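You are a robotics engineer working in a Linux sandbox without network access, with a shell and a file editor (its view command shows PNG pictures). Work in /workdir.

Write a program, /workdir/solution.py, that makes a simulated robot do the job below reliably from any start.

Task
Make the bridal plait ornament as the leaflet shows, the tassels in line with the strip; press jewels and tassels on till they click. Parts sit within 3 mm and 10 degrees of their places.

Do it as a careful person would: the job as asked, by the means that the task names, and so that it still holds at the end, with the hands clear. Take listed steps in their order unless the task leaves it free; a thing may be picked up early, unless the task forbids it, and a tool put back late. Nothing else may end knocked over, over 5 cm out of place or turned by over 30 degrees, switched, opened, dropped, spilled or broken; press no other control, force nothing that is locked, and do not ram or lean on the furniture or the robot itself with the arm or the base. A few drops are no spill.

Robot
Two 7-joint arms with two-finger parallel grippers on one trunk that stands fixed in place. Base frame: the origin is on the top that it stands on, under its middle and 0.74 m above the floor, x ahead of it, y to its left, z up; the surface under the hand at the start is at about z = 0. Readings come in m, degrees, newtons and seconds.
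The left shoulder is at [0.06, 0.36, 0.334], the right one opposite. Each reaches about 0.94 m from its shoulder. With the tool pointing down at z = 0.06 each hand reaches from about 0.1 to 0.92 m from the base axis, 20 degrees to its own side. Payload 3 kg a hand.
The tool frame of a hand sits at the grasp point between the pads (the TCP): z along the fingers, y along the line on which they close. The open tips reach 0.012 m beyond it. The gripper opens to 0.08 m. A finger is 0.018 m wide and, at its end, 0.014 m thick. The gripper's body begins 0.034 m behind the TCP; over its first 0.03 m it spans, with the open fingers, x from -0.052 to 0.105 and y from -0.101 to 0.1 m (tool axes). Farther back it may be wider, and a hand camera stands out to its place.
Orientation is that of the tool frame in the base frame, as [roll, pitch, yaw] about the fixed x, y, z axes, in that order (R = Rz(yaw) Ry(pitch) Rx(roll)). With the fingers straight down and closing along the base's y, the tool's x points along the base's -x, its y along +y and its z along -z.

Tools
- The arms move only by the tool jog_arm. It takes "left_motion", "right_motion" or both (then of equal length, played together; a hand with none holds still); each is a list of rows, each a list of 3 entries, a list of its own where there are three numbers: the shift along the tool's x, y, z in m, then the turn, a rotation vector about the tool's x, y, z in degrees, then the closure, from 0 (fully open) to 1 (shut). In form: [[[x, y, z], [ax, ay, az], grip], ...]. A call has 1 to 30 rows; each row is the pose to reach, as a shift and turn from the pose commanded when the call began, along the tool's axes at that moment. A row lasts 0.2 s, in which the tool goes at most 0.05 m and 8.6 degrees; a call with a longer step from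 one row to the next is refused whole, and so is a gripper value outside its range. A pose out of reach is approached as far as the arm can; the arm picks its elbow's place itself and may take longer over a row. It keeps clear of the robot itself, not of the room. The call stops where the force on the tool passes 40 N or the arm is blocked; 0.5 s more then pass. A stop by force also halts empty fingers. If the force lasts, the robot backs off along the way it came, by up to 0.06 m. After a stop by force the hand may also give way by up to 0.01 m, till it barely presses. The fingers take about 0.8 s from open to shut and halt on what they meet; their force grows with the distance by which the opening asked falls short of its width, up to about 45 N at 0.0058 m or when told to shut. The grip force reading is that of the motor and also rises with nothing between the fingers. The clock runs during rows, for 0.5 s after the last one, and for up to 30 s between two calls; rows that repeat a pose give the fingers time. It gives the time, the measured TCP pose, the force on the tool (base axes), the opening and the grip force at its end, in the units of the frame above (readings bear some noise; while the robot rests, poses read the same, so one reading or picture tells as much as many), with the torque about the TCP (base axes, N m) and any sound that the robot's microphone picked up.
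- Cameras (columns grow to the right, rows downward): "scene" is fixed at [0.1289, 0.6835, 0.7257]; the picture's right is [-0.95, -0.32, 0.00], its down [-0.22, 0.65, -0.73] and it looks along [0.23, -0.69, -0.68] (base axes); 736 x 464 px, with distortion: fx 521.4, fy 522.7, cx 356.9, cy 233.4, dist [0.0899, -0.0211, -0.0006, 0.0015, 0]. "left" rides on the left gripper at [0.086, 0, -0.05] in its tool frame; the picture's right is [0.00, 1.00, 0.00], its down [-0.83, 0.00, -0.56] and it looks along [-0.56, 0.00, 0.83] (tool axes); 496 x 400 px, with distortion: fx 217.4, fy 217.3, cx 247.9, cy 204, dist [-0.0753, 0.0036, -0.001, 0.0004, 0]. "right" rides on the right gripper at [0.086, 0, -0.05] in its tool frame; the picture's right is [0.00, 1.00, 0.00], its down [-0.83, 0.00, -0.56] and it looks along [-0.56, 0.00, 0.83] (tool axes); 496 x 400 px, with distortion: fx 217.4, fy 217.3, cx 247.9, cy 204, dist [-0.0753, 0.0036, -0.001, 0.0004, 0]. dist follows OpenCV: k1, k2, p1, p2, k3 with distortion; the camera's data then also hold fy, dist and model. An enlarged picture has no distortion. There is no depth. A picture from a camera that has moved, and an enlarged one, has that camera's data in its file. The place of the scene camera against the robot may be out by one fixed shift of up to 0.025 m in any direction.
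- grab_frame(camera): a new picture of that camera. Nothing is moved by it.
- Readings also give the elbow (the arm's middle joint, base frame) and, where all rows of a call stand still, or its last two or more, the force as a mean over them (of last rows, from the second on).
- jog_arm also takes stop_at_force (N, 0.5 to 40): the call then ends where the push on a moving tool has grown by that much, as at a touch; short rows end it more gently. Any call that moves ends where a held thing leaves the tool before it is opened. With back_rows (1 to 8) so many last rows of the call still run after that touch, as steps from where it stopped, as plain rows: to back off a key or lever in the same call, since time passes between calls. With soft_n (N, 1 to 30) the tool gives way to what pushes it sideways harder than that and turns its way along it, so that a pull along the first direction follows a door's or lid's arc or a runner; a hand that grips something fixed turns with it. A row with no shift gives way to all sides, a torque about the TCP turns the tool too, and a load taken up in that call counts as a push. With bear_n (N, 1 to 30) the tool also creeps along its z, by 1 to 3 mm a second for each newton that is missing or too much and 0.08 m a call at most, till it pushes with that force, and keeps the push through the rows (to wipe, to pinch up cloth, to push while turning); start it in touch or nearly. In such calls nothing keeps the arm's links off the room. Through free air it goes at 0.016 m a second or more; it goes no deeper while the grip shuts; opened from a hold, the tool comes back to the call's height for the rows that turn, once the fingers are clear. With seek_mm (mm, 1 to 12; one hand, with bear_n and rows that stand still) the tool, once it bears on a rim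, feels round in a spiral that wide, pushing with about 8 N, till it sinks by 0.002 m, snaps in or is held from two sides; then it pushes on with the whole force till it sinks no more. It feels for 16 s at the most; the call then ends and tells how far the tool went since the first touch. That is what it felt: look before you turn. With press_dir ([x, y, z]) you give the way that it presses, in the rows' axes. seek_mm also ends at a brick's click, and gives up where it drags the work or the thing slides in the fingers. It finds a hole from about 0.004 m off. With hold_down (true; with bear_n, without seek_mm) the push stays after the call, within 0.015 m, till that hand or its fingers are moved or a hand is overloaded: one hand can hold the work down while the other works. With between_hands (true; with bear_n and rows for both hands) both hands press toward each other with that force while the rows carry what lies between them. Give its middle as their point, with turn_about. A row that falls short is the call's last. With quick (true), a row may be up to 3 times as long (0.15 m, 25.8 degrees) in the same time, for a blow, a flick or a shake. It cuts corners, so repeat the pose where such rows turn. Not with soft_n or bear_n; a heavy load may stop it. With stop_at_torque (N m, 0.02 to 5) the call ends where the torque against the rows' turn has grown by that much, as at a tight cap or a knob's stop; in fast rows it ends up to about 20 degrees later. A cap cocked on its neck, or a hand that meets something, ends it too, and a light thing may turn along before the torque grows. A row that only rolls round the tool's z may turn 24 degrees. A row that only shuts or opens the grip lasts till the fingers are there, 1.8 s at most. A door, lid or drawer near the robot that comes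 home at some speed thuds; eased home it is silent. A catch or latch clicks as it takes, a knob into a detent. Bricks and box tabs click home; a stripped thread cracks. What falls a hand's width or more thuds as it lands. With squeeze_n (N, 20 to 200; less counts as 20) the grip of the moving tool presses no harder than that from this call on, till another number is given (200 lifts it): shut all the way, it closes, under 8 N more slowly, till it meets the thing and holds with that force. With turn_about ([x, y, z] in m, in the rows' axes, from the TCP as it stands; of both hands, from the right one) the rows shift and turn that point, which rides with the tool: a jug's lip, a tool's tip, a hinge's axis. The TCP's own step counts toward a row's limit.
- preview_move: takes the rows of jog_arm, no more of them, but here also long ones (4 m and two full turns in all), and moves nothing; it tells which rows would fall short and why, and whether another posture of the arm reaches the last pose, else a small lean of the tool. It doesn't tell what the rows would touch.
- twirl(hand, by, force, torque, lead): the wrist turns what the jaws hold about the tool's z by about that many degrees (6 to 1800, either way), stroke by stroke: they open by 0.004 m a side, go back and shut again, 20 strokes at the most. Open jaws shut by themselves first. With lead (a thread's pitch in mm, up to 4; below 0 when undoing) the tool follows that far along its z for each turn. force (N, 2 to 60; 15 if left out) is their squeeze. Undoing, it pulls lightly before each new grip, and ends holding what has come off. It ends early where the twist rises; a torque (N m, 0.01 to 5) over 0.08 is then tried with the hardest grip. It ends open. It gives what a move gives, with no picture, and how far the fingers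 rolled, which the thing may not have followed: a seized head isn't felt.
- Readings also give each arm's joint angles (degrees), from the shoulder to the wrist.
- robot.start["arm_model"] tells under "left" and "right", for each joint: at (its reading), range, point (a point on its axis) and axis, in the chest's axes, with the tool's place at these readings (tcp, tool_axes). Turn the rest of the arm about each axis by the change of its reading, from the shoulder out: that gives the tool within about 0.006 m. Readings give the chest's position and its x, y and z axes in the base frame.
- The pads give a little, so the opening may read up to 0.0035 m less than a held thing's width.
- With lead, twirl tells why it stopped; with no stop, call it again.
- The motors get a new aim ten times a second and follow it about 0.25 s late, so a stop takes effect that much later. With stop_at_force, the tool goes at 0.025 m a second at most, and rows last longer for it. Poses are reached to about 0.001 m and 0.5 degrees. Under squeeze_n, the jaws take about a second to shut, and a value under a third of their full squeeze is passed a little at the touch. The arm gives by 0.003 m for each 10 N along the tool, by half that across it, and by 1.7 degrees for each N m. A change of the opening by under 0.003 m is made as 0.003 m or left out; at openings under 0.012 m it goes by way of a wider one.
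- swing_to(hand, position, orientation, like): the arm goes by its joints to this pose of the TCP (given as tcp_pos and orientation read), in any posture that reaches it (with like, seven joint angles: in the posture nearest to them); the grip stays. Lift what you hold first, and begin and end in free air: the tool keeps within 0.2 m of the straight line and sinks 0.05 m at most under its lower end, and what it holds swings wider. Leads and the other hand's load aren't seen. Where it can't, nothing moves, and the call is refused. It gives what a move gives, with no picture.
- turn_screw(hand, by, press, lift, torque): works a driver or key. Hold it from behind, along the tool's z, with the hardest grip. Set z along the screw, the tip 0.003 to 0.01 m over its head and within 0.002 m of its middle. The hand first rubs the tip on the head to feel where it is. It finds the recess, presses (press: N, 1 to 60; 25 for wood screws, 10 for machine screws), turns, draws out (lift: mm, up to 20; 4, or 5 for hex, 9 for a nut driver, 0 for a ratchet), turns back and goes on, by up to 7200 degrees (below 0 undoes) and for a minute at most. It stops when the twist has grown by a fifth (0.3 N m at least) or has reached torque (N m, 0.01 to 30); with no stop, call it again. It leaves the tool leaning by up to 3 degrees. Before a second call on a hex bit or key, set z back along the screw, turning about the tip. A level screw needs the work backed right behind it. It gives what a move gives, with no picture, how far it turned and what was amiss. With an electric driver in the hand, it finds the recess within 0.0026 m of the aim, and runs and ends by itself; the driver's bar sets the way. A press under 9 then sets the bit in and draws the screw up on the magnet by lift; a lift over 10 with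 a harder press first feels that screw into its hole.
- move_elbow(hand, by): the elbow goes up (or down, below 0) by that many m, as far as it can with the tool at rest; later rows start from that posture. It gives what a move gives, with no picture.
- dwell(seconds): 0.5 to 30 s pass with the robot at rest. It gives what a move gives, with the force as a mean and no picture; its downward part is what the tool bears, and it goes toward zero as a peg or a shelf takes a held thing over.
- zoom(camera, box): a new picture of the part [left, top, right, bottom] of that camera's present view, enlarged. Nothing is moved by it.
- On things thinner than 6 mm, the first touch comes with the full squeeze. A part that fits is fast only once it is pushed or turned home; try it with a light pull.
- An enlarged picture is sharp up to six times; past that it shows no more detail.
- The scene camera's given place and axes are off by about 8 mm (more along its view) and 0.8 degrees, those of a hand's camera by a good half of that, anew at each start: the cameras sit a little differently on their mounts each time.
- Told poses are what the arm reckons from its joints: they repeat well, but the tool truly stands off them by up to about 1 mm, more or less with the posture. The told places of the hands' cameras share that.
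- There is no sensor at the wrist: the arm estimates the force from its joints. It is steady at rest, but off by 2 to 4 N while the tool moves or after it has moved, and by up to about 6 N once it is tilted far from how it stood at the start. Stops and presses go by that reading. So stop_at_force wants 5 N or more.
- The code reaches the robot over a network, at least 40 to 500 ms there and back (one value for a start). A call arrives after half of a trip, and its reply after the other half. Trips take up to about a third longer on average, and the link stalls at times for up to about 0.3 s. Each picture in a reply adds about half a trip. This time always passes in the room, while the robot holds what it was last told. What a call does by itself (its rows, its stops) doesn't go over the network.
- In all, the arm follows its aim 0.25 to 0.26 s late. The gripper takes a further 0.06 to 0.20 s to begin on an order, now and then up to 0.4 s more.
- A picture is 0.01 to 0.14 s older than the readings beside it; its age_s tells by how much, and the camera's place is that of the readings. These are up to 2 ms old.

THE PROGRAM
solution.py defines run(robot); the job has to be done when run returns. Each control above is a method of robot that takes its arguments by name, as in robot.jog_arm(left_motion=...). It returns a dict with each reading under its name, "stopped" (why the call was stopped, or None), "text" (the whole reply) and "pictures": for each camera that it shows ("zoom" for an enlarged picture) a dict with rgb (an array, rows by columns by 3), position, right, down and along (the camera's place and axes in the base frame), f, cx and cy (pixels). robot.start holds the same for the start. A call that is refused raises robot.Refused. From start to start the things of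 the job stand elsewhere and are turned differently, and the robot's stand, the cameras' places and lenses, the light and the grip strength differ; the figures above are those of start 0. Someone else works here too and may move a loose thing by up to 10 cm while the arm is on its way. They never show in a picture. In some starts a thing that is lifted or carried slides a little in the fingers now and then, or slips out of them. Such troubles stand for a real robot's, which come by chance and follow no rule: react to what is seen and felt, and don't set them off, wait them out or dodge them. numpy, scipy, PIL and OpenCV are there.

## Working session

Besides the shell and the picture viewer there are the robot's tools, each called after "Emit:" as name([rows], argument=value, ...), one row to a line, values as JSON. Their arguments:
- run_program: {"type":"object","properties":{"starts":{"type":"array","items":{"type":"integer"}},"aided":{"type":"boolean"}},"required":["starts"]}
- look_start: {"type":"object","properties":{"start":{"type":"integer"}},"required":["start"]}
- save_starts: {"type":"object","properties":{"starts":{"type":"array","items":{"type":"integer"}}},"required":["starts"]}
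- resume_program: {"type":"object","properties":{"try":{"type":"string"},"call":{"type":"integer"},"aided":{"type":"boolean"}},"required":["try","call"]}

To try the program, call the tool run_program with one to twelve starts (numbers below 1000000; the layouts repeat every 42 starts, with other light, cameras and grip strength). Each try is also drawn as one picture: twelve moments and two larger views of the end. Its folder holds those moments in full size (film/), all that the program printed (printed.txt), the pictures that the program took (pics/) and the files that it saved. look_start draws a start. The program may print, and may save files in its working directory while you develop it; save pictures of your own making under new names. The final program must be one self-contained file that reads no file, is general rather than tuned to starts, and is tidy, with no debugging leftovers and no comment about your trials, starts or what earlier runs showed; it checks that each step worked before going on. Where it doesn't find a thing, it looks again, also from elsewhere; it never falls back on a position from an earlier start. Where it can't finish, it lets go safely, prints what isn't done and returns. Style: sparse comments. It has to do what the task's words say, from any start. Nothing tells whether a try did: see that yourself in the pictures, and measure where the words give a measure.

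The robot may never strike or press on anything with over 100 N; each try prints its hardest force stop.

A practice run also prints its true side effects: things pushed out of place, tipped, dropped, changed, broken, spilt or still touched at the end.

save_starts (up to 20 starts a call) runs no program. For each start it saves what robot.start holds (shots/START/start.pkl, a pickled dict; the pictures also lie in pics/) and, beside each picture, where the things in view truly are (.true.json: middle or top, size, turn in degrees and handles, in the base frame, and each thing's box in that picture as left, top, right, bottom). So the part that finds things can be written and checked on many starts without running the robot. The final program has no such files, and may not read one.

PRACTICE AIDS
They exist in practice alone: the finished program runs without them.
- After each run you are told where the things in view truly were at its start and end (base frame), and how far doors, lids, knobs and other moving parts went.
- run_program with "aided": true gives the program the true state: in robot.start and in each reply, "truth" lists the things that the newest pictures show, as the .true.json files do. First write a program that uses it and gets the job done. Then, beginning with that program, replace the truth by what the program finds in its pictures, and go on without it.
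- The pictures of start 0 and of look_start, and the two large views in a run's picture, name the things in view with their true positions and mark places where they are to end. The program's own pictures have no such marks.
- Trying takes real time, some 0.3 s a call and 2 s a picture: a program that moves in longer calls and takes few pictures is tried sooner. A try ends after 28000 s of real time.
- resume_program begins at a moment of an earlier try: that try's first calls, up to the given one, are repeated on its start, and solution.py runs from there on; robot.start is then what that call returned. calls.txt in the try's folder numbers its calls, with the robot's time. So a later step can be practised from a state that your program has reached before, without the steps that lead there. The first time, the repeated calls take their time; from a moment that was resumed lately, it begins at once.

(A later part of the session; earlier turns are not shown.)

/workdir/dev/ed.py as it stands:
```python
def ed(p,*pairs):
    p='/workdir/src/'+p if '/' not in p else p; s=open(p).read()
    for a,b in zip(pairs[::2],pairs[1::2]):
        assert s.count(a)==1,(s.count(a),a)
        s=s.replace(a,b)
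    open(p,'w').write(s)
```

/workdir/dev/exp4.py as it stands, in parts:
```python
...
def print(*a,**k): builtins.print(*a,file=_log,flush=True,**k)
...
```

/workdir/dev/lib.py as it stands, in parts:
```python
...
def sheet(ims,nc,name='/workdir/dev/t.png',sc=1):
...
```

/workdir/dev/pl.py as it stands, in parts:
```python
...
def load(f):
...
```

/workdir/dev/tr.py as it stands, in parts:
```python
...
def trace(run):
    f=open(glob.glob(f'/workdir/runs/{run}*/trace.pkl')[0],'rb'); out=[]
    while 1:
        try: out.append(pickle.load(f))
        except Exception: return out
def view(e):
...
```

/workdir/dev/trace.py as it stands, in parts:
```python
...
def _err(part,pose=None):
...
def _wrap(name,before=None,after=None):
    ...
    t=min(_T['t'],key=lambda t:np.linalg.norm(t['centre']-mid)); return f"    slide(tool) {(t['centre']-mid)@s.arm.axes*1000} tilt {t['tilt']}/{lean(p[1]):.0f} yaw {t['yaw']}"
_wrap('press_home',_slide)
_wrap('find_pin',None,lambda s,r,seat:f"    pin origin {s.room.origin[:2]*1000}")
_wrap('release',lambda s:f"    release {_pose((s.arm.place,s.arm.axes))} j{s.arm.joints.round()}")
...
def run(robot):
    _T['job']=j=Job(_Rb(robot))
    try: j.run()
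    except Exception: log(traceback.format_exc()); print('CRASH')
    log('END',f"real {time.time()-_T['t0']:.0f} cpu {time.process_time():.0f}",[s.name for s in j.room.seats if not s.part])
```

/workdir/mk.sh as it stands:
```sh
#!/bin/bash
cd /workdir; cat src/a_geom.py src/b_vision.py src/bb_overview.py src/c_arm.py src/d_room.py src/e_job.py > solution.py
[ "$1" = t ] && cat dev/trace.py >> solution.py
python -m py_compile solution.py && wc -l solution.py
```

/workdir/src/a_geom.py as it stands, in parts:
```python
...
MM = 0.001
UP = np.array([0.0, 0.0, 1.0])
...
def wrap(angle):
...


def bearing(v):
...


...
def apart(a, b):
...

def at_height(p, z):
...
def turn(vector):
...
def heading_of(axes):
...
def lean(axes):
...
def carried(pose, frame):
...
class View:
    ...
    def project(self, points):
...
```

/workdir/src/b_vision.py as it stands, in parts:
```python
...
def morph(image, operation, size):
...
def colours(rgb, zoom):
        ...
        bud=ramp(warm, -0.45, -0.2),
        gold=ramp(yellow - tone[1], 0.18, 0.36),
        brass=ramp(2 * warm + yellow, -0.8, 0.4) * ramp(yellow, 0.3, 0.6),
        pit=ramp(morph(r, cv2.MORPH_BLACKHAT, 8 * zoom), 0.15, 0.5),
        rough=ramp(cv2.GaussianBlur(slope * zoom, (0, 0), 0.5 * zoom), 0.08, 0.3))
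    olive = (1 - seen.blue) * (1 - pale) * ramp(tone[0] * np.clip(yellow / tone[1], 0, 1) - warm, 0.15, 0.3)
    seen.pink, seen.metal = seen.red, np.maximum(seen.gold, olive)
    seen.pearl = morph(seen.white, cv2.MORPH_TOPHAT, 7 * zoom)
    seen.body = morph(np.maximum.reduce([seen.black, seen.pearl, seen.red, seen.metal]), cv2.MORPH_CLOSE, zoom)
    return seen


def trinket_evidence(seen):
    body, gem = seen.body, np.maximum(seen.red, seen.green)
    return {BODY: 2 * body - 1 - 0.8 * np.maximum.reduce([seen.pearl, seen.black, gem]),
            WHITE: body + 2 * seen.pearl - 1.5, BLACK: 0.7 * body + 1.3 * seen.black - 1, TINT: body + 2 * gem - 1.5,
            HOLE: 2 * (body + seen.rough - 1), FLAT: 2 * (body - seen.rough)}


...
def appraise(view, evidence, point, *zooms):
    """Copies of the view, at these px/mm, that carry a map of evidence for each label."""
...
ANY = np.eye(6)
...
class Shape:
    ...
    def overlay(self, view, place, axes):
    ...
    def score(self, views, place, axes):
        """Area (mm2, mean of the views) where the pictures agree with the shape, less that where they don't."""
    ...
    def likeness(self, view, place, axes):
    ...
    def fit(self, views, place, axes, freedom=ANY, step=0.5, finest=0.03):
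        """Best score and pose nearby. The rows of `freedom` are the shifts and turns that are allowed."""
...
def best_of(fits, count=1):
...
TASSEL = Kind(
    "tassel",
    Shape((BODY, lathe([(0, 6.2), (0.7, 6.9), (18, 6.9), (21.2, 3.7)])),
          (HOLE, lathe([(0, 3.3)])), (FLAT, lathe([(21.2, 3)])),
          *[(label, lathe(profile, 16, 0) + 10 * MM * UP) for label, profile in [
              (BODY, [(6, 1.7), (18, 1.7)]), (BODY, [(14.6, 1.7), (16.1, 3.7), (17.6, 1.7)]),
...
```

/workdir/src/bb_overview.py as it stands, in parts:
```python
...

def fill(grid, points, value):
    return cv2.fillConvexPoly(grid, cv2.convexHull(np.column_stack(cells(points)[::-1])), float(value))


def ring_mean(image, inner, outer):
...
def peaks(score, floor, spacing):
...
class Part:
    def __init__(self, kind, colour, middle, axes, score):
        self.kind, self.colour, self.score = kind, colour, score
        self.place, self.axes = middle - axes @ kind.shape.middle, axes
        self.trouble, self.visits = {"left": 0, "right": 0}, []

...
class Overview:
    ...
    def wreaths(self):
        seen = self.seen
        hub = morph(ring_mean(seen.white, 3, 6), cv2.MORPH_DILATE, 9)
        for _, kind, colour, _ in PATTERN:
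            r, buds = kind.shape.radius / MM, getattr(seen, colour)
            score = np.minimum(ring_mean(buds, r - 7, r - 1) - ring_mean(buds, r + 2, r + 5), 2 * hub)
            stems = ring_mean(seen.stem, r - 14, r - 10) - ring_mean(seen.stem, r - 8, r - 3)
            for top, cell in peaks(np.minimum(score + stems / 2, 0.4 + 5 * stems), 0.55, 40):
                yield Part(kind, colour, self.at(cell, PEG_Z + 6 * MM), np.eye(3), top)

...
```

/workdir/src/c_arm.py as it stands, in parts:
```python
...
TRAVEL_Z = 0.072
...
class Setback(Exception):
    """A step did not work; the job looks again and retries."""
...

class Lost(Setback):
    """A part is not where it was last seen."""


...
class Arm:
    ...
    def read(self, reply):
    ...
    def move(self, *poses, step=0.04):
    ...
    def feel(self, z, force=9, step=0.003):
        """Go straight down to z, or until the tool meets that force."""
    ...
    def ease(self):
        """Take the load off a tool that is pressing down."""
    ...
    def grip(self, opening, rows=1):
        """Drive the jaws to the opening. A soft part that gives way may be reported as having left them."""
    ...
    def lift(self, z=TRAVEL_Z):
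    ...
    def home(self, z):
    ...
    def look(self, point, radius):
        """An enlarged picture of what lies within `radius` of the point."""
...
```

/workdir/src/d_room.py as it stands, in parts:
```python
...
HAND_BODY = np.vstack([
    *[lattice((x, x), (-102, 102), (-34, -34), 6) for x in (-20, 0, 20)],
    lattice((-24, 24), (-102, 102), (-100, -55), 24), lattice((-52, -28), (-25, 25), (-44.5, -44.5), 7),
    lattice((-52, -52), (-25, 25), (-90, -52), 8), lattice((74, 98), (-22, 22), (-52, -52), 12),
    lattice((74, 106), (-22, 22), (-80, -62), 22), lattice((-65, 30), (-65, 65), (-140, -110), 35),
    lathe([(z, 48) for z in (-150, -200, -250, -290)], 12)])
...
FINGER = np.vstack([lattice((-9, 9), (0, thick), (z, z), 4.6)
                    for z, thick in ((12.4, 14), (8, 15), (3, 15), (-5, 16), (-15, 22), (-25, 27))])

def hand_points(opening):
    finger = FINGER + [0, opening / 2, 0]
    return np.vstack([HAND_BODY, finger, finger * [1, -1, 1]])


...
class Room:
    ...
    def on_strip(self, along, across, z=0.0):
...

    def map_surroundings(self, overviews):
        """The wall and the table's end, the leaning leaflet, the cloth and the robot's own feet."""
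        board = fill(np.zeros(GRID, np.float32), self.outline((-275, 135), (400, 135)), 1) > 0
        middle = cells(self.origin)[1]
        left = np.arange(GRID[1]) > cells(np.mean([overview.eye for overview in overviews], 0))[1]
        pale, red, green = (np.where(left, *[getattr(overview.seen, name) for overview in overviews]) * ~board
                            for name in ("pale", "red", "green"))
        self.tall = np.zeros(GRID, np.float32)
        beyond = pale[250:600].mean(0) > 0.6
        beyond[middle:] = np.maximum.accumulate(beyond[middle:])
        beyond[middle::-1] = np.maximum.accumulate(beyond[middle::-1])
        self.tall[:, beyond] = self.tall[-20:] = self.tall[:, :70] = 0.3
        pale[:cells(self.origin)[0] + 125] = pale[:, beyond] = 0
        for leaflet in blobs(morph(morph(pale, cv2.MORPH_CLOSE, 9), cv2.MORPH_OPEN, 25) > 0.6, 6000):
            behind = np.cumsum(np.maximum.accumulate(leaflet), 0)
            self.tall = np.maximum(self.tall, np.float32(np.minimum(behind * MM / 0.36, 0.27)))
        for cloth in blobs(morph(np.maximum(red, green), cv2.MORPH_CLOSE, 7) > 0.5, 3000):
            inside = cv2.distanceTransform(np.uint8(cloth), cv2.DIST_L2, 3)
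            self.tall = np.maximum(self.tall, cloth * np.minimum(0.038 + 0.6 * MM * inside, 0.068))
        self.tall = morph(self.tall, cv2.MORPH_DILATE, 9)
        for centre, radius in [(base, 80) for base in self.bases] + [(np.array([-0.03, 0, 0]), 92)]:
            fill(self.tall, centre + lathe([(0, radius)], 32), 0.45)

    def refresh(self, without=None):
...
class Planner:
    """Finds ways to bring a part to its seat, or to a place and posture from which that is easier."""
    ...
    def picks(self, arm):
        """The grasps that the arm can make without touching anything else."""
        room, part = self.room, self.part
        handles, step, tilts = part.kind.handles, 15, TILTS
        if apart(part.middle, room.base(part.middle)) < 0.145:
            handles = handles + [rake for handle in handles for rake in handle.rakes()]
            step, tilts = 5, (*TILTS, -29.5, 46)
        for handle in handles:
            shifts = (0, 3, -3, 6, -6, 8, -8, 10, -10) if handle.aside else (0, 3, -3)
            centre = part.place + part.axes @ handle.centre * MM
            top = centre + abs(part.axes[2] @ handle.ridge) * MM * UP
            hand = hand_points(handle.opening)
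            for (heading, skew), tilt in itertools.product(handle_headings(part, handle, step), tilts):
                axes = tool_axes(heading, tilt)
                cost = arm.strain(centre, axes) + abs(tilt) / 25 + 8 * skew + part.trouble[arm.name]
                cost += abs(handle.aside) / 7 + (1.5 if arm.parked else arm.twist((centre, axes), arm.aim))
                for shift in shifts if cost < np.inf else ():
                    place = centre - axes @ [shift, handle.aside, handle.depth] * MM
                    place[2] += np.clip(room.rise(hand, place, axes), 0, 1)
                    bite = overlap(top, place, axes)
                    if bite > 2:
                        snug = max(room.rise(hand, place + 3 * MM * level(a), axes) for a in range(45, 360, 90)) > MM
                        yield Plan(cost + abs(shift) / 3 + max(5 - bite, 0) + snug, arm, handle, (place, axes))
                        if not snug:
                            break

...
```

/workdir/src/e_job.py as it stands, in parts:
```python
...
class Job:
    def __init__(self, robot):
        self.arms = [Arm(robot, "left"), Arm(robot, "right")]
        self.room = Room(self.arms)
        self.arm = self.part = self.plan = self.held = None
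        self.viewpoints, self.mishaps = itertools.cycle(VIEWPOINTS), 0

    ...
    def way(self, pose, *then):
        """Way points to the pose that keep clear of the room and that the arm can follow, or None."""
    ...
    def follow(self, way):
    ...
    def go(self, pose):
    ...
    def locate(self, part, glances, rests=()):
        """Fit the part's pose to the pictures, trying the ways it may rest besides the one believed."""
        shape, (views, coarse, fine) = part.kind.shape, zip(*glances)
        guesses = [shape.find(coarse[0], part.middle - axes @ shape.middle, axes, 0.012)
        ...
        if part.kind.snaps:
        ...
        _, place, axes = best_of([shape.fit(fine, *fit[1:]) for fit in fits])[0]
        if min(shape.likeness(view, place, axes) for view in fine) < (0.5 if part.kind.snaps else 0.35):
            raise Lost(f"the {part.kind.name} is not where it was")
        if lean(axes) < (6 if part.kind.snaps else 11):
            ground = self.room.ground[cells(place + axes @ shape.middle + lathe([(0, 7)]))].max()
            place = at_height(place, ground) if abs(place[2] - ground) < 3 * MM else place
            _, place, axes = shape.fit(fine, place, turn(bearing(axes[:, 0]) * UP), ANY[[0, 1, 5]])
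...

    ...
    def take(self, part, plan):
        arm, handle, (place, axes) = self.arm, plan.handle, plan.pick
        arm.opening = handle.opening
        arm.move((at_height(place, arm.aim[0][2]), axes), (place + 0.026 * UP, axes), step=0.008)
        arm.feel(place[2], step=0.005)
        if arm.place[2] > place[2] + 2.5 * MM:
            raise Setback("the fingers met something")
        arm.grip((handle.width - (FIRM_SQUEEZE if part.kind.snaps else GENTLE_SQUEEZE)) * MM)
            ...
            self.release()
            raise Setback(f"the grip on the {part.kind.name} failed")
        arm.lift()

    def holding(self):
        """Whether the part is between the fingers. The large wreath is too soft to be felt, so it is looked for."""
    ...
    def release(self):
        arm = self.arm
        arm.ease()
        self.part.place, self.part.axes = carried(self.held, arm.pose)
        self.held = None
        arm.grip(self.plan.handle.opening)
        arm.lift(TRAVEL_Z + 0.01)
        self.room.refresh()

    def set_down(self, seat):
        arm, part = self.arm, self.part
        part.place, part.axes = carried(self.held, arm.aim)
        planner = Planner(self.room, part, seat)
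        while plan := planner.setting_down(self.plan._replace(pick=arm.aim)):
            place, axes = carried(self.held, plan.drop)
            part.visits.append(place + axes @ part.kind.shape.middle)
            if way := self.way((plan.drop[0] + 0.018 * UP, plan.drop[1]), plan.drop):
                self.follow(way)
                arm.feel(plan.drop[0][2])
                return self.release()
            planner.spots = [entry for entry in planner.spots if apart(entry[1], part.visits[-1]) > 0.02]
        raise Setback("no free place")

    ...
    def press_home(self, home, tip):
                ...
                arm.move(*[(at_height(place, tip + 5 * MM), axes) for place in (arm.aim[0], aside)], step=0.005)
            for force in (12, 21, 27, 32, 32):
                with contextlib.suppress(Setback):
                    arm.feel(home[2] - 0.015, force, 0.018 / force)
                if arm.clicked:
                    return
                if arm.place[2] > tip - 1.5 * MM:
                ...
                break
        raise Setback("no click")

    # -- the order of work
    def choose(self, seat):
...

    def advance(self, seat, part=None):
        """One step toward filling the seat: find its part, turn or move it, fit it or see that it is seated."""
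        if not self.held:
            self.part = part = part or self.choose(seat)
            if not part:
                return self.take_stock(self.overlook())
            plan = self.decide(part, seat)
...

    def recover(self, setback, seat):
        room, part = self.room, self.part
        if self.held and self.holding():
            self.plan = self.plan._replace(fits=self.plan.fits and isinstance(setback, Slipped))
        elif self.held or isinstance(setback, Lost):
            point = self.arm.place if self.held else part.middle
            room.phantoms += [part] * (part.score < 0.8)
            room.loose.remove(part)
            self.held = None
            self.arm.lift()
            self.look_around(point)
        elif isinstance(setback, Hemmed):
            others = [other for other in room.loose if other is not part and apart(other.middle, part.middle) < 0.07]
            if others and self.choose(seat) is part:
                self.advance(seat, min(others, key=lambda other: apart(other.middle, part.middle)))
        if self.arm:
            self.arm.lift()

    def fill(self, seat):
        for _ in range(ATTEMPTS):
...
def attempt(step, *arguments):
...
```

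Emit:
resume_program(try="030_start12", call=443, aided=true)

```text
start 12: the program ran to its end; ended at 734 s after 20 calls; force stops 0; side effects: none; picture: runs/031_start12/film.png
truly, at the start (base frame, m): large bud wreath middle [0.448, 0.087, 0.028], turned -90.0 degrees; large bud wreath middle [0.448, 0.342, 0.028], turned -59.0 degrees; medium bud wreath middle [0.448, -0.083, 0.028], turned -28.0 degrees; medium bud wreath middle [0.448, 0.257, 0.028], turned 3.0 degrees; small bud wreath middle [0.448, 0.002, 0.028], turned 34.0 degrees; small bud wreath middle [0.448, 0.172, 0.028], turned 65.0 degrees; jewel middle [0.198, -0.041, 0.007], turned 5.0 degrees; jewel middle [0.327, 0.345, 0.019], turned -99.0 degrees; jewel middle [0.45, -0.198, 0.019], turned 79.0 degrees; jewel middle [0.165, -0.184, 0.007], turned 5.0 degrees; jewel middle [0.167, 0.268, 0.007], turned 18.0 degrees; jewel middle [0.271, -0.06, 0.019], turned 29.0 degrees; tassel middle [0.265, 0.301, 0.022], turned 46.0 degrees; tassel middle [0.217, 0.209, 0.017], turned -38.0 degrees; tassel middle [0.266, 0.13, 0.022], turned 5.0 degrees; plait ornament leaflet middle [0.612, 0.078, 0.133], turned -90.0 degrees
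truly, at the end (base frame, m): large bud wreath middle [0.352, -0.149, 0.025], turned -152.0 degrees; large bud wreath middle [0.352, -0.085, 0.025], turned -120.0 degrees; medium bud wreath middle [0.352, -0.026, 0.025], turned 17.0 degrees; medium bud wreath middle [0.352, 0.029, 0.025], turned 48.0 degrees; small bud wreath middle [0.352, 0.079, 0.025], turned 79.0 degrees; small bud wreath middle [0.352, 0.126, 0.025], turned 110.0 degrees; jewel middle [0.352, 0.079, 0.038], turned 63.0 degrees; jewel middle [0.352, -0.086, 0.038], turned -129.0 degrees; jewel middle [0.352, 0.125, 0.038], turned 44.0 degrees; tassel middle [0.265, 0.301, 0.022], turned 46.0 degrees; tassel middle [0.329, 0.195, 0.031], turned -97.0 degrees; tassel middle [0.353, 0.225, 0.031], turned -92.0 degrees; plait board middle [0.353, 0.072, 0.013], turned -90.0 degrees; plait strip middle [0.352, 0.009, 0.025], turned -90.0 degrees; plait ornament leaflet middle [0.612, 0.078, 0.133], turned -90.0 degrees; silk kerchief middle [0.363, 0.559, 0.026], its own corners [[0.255, 0.54, 0.064], [0.275, 0.655, 0.0], [0.503, 0.521, 0.001], [0.413, 0.435, 0.036]], 27% lying open
start [327.4 166.   51.2] 269.6 False 0.0133 [0.328, 0.194, 0.044] 2 -93.0 None
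0.043 [326.8 165.8  43. ] 269.6 False 0.0133 [0.328, 0.194, 0.035] 2 -93.0 None
0.04 [326.9 166.9  40.8] 269.6 False 0.0133 [0.328, 0.195, 0.033] 2 -93.0 None
0.038 [326.7 166.9  38.8] 269.6 False 0.0133 [0.328, 0.195, 0.031] 2 -93.0 None
12 [326.8 167.   36.1] 269.6 False 0.0132 [0.329, 0.194, 0.032] 1 -97.0 None
21 [326.9 167.3  34.9] 269.7 True 0.0132 [0.33, 0.195, 0.031] 0 -97.0 None
ease [326.9 167.3  34.9] 269.7 True 0.0132 [0.33, 0.195, 0.031] 0 -97.0 None
5 [326.2 166.7  35.3] -85.3 True 0.013 [0.329, 0.195, 0.032] 0 -97.0 None
-10 [327.4 166.1  35.2] 265.1 True 0.0132 [0.329, 0.195, 0.031] 0 -97.0 None
open [326.3 165.9  35.1] 264.6 True 0.0222 [0.329, 0.195, 0.031] 0 -97.0 None
up [326.3 165.4  72.4] 264.6 True 0.0222 [0.329, 0.195, 0.031] 0 -97.0 None
```

```bash
cd /workdir && ls runs/030_start12 runs/030_start12/film | tr '\n' ' '; echo; python dev/ov3.py 025 027 030; for f in runs/02[57]*/log.txt runs/030*/log.txt; do awk '/== tassel/{t=1} t&&/slide/{printf "%s/%s ", $(NF-2), $NF}' $f; done
```

```text
runs/030_start12: calls.txt dump356.pkl film film.png log.txt pics printed.txt solution.py trace.pkl  runs/030_start12/film: 00_0s.png 01_36s.png 02_61s.png 03_96s.png 04_129s.png 05_185s.png 06_235s.png 07_327s.png 08_405s.png 09_563s.png 10_666s.png 11_775s.png 
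025_start0 15 low jg0.67
025_start1 15
025_start6 15
027_start10 15 low jg0.69
027_start15 15 low wo0.63 +jN(326,-35)0.60
027_start16 15
027_start22 15
027_start23 15
027_start25 15
027_start3 15 low jr0.65
027_start9 15
030_start11 15
030_start12 15 low wo0.59
030_start2 15
030_start22 15
030_start30 15 low jg0.70
030_start52 15 low wo0.66 low jg0.69
18/0/-88.0 0/0/-89.0 1/0/-90.0 1/0/-89.0 0/0/-90.0 0/0/-91.0 1/0/-91.0 1/0/-89.0 1/0/-90.0 0/0/-90.0 0/0/-89.0 1/0/-91.0 1/0/-91.0 0/0/-89.0 1/0/-90.0 3/0/-93.0 1/0/-90.0 2/0/-94.0 1/0/-90.0 1/0/-90.0 0/0/-90.0 1/0/-90.0 0/0/-90.0 0/0/-90.0 0/0/-90.0 1/0/-89.0 1/0/-90.0 1/0/-91.0 1/0/-89.0 0/0/-90.0 1/0/-90.0 1/0/-89.0 1/0/-90.0 1/0/-89.0 1/0/-91.0 2/0/-93.0 1/0/-91.0 1/0/-90.0 1/0/-90.0 1/0/-90.0 14/0/-89.0 1/0/-91.0 1/0/-90.0 0/0/-91.0 1/0/-90.0 1/0/-89.0 1/0/-90.0 0/0/-90.0 1/0/-90.0 0/0/-90.0 
```

```bash
cd /workdir && cat src/a_geom.py | sed -n 1,100p; cat > dev/x.py <<'E'
import sys; sys.argv=['x']
exec(open('/workdir/dev/tr.py').read())
import re
rows=[]
for f in sorted(glob.glob('/workdir/runs/02[57]*/log.txt')+glob.glob('/workdir/runs/030*/log.txt')):
    want={}; t=0
    for l in open(f):
        t|='== tassel' in l
        if m:=re.search(r'held \[(.*?)\] pitch (\S+) yaw (\S+)',l): h=m
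        if t and 'slide(tool)' in l: want[int(l.split()[0])]=(np.array(h[1].split(),float)*MM,float(h[2]),float(h[3]),l.split('tilt ')[1].strip())
    if want: rows+=[(f.split('/')[3],e,want[e['n']]) for e in trace(f.split('/')[3]+'/../'+f.split('/')[3]+'/.'[:0]) if e['n'] in want and e['tag']=='']
pickle.dump(rows,open('/workdir/dev/held.pkl','wb')); print(len(rows),[r[2][2] for r in rows])
E
sed -i "s#glob.glob(f'/workdir/runs/{run}\*/trace.pkl')\[0\]#sorted(glob.glob(f'/workdir/runs/{run}*/trace.pkl'),key=len)[0]#" dev/tr.py; python dev/x.py
```

```text
import contextlib
import copy
import functools
import heapq
import itertools
from types import SimpleNamespace
from typing import NamedTuple

import cv2
import numpy as np
from scipy import ndimage
from scipy.optimize import least_squares
from scipy.spatial.transform import Rotation

MM = 0.001
UP = np.array([0.0, 0.0, 1.0])


# ---------------------------------------------------------------- geometry

def first(entry):
    return entry[0]


def unit(v):
    return v / (np.linalg.norm(v, axis=-1, keepdims=True) + 1e-12)


def wrap(angle):
    return (angle + 180) % 360 - 180


def bearing(v):
    return np.degrees(np.arctan2(v[1], v[0]))


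def level(angle):
    return np.array([np.cos(np.radians(angle)), np.sin(np.radians(angle)), 0.0])


def apart(a, b):
    return np.hypot(a[0] - b[0], a[1] - b[1])


def at_height(p, z):
    return np.array([p[0], p[1], z])


def turn(vector):
    return Rotation.from_rotvec(vector, degrees=True).as_matrix()


def tool_axes(heading, tilt=0.0):
    """Fingers down with the camera toward `heading`; a positive tilt raises the camera."""
    c, s = np.cos(np.radians(tilt)), np.sin(np.radians(tilt))
    x, z = level(heading) * c + UP * s, level(heading) * s - UP * c
    return np.column_stack([x, level(heading - 90), z])


def heading_of(axes):
    return bearing(axes[:, 1]) + 90


def lean(axes):
    return np.degrees(np.arccos(np.clip(axes[2, 2], -1, 1)))


def relative(pose, frame):
    return (pose[0] - frame[0]) @ frame[1], frame[1].T @ pose[1]


def carried(pose, frame):
    return frame[0] + frame[1] @ pose[0], frame[1] @ pose[1]


class View:
    """An enlarged hand picture with the camera's mounting error taken out."""

    def __init__(self, picture, mount):
        self.rgb = picture.get("rgb")
        self.f, self.centre = picture["f"], np.array([picture["cx"], picture["cy"]])
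        self.told_axes = np.column_stack([picture[k] for k in ("right", "down", "along")])
        self.told_place = np.array(picture["position"])
        self.remount(mount)

    def remount(self, mount):
        self.place = self.told_place + self.told_axes @ mount[:3]
        self.axes = self.told_axes @ turn(mount[3:])

    def project(self, points):
        q = (points - self.place) @ self.axes
        return self.centre + self.f * q[..., :2] / np.maximum(q[..., 2:], 1e-3)

    def scale(self, point):
        return self.f / ((point - self.place) @ self.axes[:, 2])

    def hit(self, pixel, z):
        ray = self.axes @ np.append((pixel - self.centre) / self.f, 1)
        return self.place + ray * (z - self.place[2]) / ray[2]

50 [-180.0, -180.0, 180.0, 180.0, -180.0, -180.0, 180.0, -180.0, 180.0, 0.0, -180.0, 180.0, 180.0, 0.0, -180.0, 0.0, -180.0, 180.0, 180.0, 180.0, 180.0, 180.0, 180.0, 180.0, -0.0, -180.0, -180.0, 180.0, -180.0, -180.0, 180.0, -180.0, 180.0, 180.0, 180.0, 180.0, 180.0, 180.0, -180.0, -180.0, -180.0, -180.0, -180.0, -180.0, -180.0, 180.0, -180.0, 180.0, -180.0, 180.0]
```

```bash
cd /workdir && cat > dev/held.py <<'E'
import sys; sys.argv=['x']
exec(open('/workdir/dev/tr.py').read())
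def refit(v,tool,held,width):
    shape=TASSEL.shape; place,axes=carried(held,tool)
    views=list(appraise(v,trinket_evidence,place,2,4))
    for w in views:
        for side in (1,-1):
            finger=((FINGER+[0,width/2,0])*[1,side,1])@tool[1].T+tool[0]
            w.evidence*=1-cv2.fillConvexPoly(np.zeros(w.index.shape,np.uint8),cv2.convexHull(np.int32(w.project(finger))),1)[...,None]
    gs=[(place,turn(d*axes[:,1])@axes) for d in (0,12,24)]
    _,p,a=best_of([shape.fit(views[:1],*g,ANY,1,.25) for g in gs])[0]
    _,p,a=shape.fit(views[1:],p,a)
    return p,a,shape.likeness(views[1],p,a)
ims=[]; out=[]
for run,e,(off,pitch,yaw,txt) in pickle.load(open('/workdir/dev/held.pkl','rb')):
    v=view(e); tool=e['tool']; held=(off,tool[1].T@turn((heading_of(tool[1])+yaw)*UP))
    p,a,l=refit(v,tool,held,.0135); tt,ty=float(txt.split('/')[0]),float(txt.split()[-1])
    ey=wrap(bearing(a[:,0])+180); out.append(f"{lean(a):.0f}/{tt:.0f} {ey-ty:+.1f}{'*' if abs(yaw)<90 else ''}")
    if abs(yaw)<90 or tt>1 or abs(ey-ty)>2:
        im=overlay(v,TASSEL.shape,p,a); k=250/max(im.shape); ims.append(cv2.resize(im,None,fx=k,fy=k,interpolation=cv2.INTER_AREA))
print(' | '.join(out)); sheet(ims[:12],6)
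E
python dev/held.py
```

```text
29/18 -7.2 | 3/0 +0.5 | 7/1 +1.6 | 20/1 -4.3 | 15/0 +6.0 | 9/0 +2.3 | 11/1 -1.3 | 6/1 +0.4 | 10/1 +1.8 | 8/0 +2.4* | 7/0 +1.7 | 28/1 +7.7 | 57/1 -7.2 | 17/0 -0.2* | 45/1 +0.8 | 2/3 +0.3* | 6/1 +0.2 | 36/2 +3.1 | 10/1 -1.7 | 1/1 +0.0 | 11/0 +2.6 | 12/1 -2.5 | 6/0 -0.9 | 7/0 +1.6 | 9/0 -1.0* | 6/1 +0.2 | 28/1 +5.7 | 16/1 +10.1 | 7/1 +0.3 | 6/0 -0.7 | 11/1 -1.7 | 6/1 -0.9 | 9/1 +0.5 | 25/1 -5.4 | 5/1 -0.3 | 6/2 -0.1 | 60/1 -8.2 | 6/1 +1.6 | 9/1 +1.7 | 8/1 -2.0 | 26/14 +0.4 | 7/1 +0.9 | 7/1 +1.6 | 9/0 +0.5 | 2/1 +0.8 | 61/1 +6.3 | 25/1 -3.9 | 5/0 -1.0 | 5/1 +0.2 | 9/0 -2.4
```

View /workdir/dev/t.png

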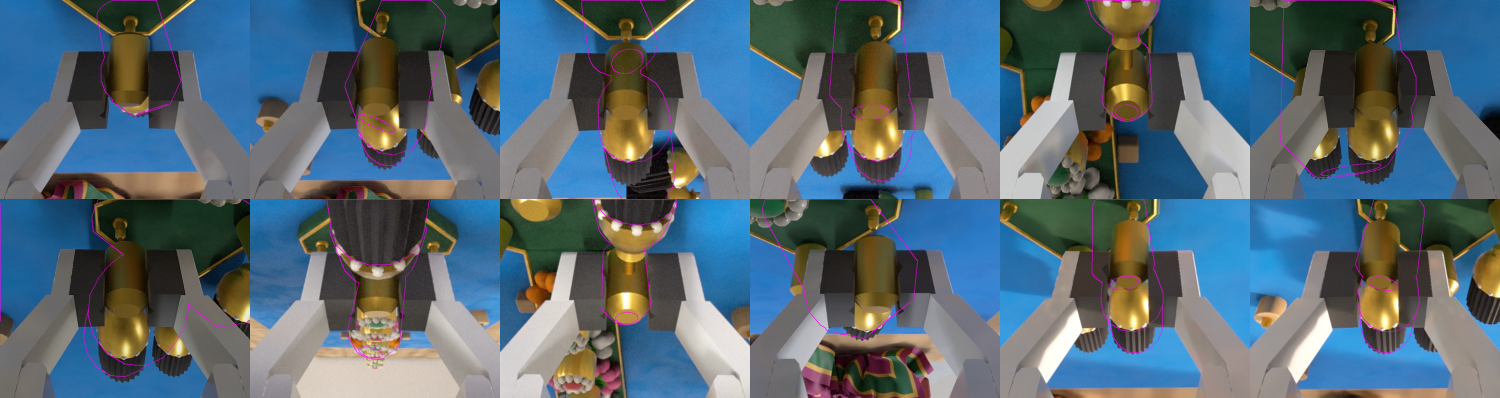

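```bash
cd /workdir && python - <<'E'
exec(open('/workdir/dev/ed.py').read())
ed('b_vision.py','''    seen.body = morph(np.maximum.reduce([seen.black, seen.pearl, seen.red, seen.metal]), cv2.MORPH_CLOSE, zoom)
''','''    seen.body = morph(np.maximum.reduce([seen.black, seen.pearl, seen.red, seen.metal]), cv2.MORPH_CLOSE, zoom)
    seen.strip = seen.green * morph(morph(seen.green, cv2.MORPH_ERODE, 10 * zoom), cv2.MORPH_DILATE, 16 * zoom)
''',
"body, gem = seen.body, np.maximum(seen.red, seen.green)","body, gem = seen.body * (1 - seen.strip), np.maximum(seen.red, seen.green - seen.strip)")
ed('bb_overview.py','''            for top, cell in peaks(np.minimum(score + stems / 2, 0.4 + 5 * stems), 0.55, 40):''',
'''            ceiling = 0.4 + 5 * stems + 0.3 * ring_mean(seen.blue, r + 2, r + 5)
            for top, cell in peaks(np.minimum(score + stems / 2, ceiling), 0.55, 40):''')
s=open('/workdir/dev/held.py').read()
a=s.index("    gs=["); b=s.index("    return p,a")
s=s[:a]+"    p=place; a=max((turn(y*UP)@axes for y in np.arange(-15,15.1,.5)),key=lambda a:shape.score(views[1:],place,a))\n"+s[b:]
open('/workdir/dev/held.py','w').write(s)
E
python dev/held.py
```

```text
0/18 +12.7 | 0/0 +0.3 | 0/1 +0.3 | 0/1 +0.2 | 0/0 -0.3 | 0/0 +0.1 | 0/1 -0.3 | 0/1 -0.2 | 0/1 -0.5 | 0/0 +2.5* | 0/0 +0.2 | 0/1 +0.4 | 0/1 +0.4 | 0/0 -0.4* | 0/1 +0.7 | 0/3 +2.0* | 0/1 +0.9 | 0/2 -1.6 | 0/1 +0.7 | 0/1 +0.8 | 0/0 +0.6 | 0/1 +1.0 | 0/0 -0.5 | 0/0 +0.4 | 0/0 +1.1* | 0/1 +2.6 | 0/1 +0.9 | 0/1 +0.2 | 0/1 -1.1 | 0/0 +0.5 | 0/1 +0.5 | 0/1 -0.4 | 0/1 -0.7 | 0/1 -0.8 | 0/1 -0.3 | 0/2 -0.9 | 0/1 -0.3 | 0/1 +0.3 | 0/1 -0.6 | 0/1 +0.0 | 0/14 +14.5 | 0/1 +0.2 | 0/1 +0.5 | 0/0 +1.0 | 0/1 +0.7 | 0/1 -0.9 | 0/1 +0.1 | 0/0 -0.1 | 0/1 +0.6 | 0/0 -0.5
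```

```bash
cd /workdir && python - <<'E'
exec(open('/workdir/dev/ed.py').read())
ed('bb_overview.py','self.trouble, self.visits = {"left": 0, "right": 0}, []','self.trouble, self.visits, self.balks = {"left": 0, "right": 0}, [], []')
ed('d_room.py','''def hand_points(opening):
    finger = FINGER + [0, opening / 2, 0]
    return np.vstack([HAND_BODY, finger, finger * [1, -1, 1]])
''','''def fingers(opening):
    return [(FINGER + [0, opening / 2, 0]) * [1, side, 1] for side in (1, -1)]


def hand_points(opening):
    return np.vstack([HAND_BODY, *fingers(opening)])
''',
'''                for shift in shifts if''','''                cost += 3 * sum(np.abs(axes - balk).max() < 0.35 for balk in part.balks)
                for shift in shifts if''',
'''    def map_surroundings(self''','''    def in_the_way(self, seat):
        """The loose parts that lie where the seat's part is to go."""
        wanted = seat.kind.shape.points @ turn(self.heading * UP).T + self.on_strip(*seat.stud)
        return [part for part in self.loose if cdist(np.vstack(part.pieces)[:, :2], wanted[:, :2]).min() < 3 * MM]

    def map_surroundings(self''')
ed('a_geom.py','from scipy import ndimage\n','','from scipy.spatial.transform','from scipy.spatial.distance import cdist\nfrom scipy.spatial.transform')
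ed('c_arm.py','''class Lost(Setback):''','''class Obstructed(Setback):
    """Something that is not on the map may be in the way."""


class Lost(Setback):''')
ed('e_job.py',"self.arm = self.part = self.plan = self.held = None","self.arm = self.part = self.plan = self.held = self.obstacle = None",
"if abs(place[2] - ground) < 3 * MM else place","if abs(place[2] - ground) < slack * MM else place",
"        if lean(axes) < (6 if part.kind.snaps else 11):\n","        if lean(axes) < level_lean:\n",
"        if min(shape.likeness(view, place, axes) for view in fine) < (0.5 if part.kind.snaps else 0.35):",
"        least, level_lean, slack = (0.5, 6, 5.5) if part.kind.snaps else (0.35, 11, 3)\n        if min(shape.likeness(view, place, axes) for view in fine) < least:",
'''        arm.opening = handle.opening
        arm.move((at_height(place, arm.aim''','''        part.balks.append(axes)
        arm.opening = handle.opening
        arm.move((at_height(place, arm.aim''',
'''raise Setback("the fingers met something")''','''raise Obstructed("the fingers met something")''',
'''{part.kind.name} failed")
        arm.lift()
''','''{part.kind.name} failed")
        arm.lift()
        part.balks.clear()
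''',
'''        planner = Planner(self.room, part, seat)
''','''        planner, touched = Planner(self.room, part, seat), False
''',
'''            if way := self.way((plan.drop[0] + 0.018 * UP, plan.drop[1]), plan.drop):
                self.follow(way)
                arm.feel(plan.drop[0][2])
                return self.release()
            planner.spots = [entry for entry in planner.spots if apart(entry[1], part.visits[-1]) > 0.02]
''','''            if way := self.way((plan.drop[0] + 0.024 * UP, plan.drop[1]), plan.drop):
                self.follow(way)
                arm.feel(plan.drop[0][2])
                if touched or arm.place[2] < plan.drop[0][2] + 6 * MM:
                    return self.release()
                touched = True
                arm.lift()
            planner.spots = [entry for entry in planner.spots if apart(entry[1], part.visits[-1]) > 0.02 + 0.04 * touched]
''',
'''            for force in (12, 21, 27, 32, 32):
                with contextlib.suppress(Setback):
                    arm.feel(home[2] - 0.015, force, 0.018 / force)
''','''            for force in (12, 21, 27, 32, 32):
                if self.part.kind is TASSEL:
                    self.straighten()
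                attempt(arm.feel, home[2] - 0.015, force, 0.018 / force)
''',
'''        raise Setback("no click")
''','''        raise Obstructed("no click")

    def straighten(self):
        """Bring the held tassel in line with the strip. It can swivel between the pads, but not once it has clicked."""
        arm, socket = self.arm, carried(self.held, self.arm.pose)[0]
        view, = appraise(arm.look(arm.place, 0.03), trinket_evidence, socket, 4)
        for finger in fingers(arm.width):
            outline = cv2.convexHull(np.int32(view.project(finger @ arm.axes.T + arm.place)))
            view.evidence *= cv2.fillConvexPoly(np.ones(view.index.shape, np.uint8), outline, 0)[..., None]
        askew = max(range(-15, 16), key=lambda a: TASSEL.shape.score([view], socket, turn((self.room.heading + a) * UP)))
        if abs(askew) > 8:
            raise Setback("the tassel has shifted in the fingers")
        if abs(askew) > 2:
            attempt(arm.move, carried((arm.aim[0] - socket, arm.aim[1]), (socket, turn(-askew * UP))))
''',
'''    def advance(self, seat, part=None):''','''    def advance(self, seat):''',
'''            self.part = part = part or self.choose(seat)
''','''            part = self.obstacle or next(iter(self.room.in_the_way(seat)), None) or self.choose(seat)
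            self.part, self.obstacle = part, None
''')
s=open('/workdir/src/e_job.py').read()
a=s.index("    def recover("); b=s.index("    def fill(")
s=s[:a]+'''    def recover(self, setback, seat):
        room, part = self.room, self.part
        if isinstance(setback, (Obstructed, Mishap)) and self.arm:
            self.doubt = self.arm.place
        if self.held and self.holding():
            self.plan = self.plan._replace(fits=self.plan.fits and isinstance(setback, Slipped))
        elif self.held or isinstance(setback, Lost):
            self.doubt = self.arm.place if self.held else part.middle
            room.phantoms += [part] * (part.score < 0.8)
            room.loose.remove(part)
            self.held = None
        elif isinstance(setback, Hemmed) and self.choose(seat) is part:
            others = [other for other in room.loose if other is not part and apart(other.middle, part.middle) < 0.14]
            self.obstacle = min(others, default=None, key=lambda other: apart(other.middle, part.middle)
                                + sum(other.trouble.values()) + len(other.visits))
        if self.arm:
            self.arm.lift()

'''+s[b:]
s=s.replace('''        if not self.held:
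            part = self.obstacle''','''        if not self.held:
            if self.doubt is not None:
                attempt(self.look_around, self.doubt)
            part = self.obstacle''').replace("self.part, self.obstacle = part, None","self.part, self.obstacle, self.doubt = part, None, None").replace("self.held = self.obstacle = None","self.held = self.obstacle = self.doubt = None")
open('/workdir/src/e_job.py','w').write(s)
ed('/workdir/dev/trace.py',"_wrap('press_home',_slide)","_wrap('press_home',_slide)\n_wrap('straighten',None,lambda s,r:f\"    straight h{heading_of(s.arm.axes)%360:.1f} {_err(s.part,carried(s.held,s.arm.pose))}\")",
"cpu {time.process_time():.0f}\",[s.name","cpu {time.process_time():.0f} MB {__import__('resource').getrusage(0).ru_maxrss//1000}\",[s.name")
E
grep -n ndimage src/*.py; ./mk.sh t; python dev/ov3.py 027_start15 030_start12 030_start52 025_start0;  python dev/loc.py 030_start2,027_start9 jewel | cut -c1-80 | awk 'NR%3==0'
```

```text
1581 solution.py
025_start0 15 low jg0.67
027_start15 15 +jN(326,-35)0.60
030_start12 15
030_start52 15 low jg0.69
030_start2 298  [-0.6 -0.3 -0.2] lean 0/0 [1.07, 0.94] 0.7s
030_start2 365  [-0.2 -0.5 -0.2] lean 0/0 [1.12, 1.15] 0.9s
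027_start9 296  [ 0.   0.2 -0.2] lean 0/0 [1.19, 0.93] 0.8s
027_start9 367  [-0.1 -0.2 -0.6] lean 95/90 [1.0, 1.05] 1.1s
```

```bash
cd /workdir && python - <<'E'
exec(open('/workdir/dev/ed.py').read())
ed('e_job.py','''        arm = self.arm
        arm.ease()
''','''        arm, opening = self.arm, self.plan.handle.opening
        attempt(arm.ease)
''','''        arm.grip(self.plan.handle.opening)
        arm.lift(TRAVEL_Z + 0.01)
        self.room.refresh()
''','''        self.room.refresh()
        for rows in (1, 3, 6):
            if attempt(arm.grip, opening, rows) and arm.width > opening - 4 * MM:
                break
        arm.lift(TRAVEL_Z + 0.01)
''')
E
./mk.sh t
```

```text
1583 solution.py
```

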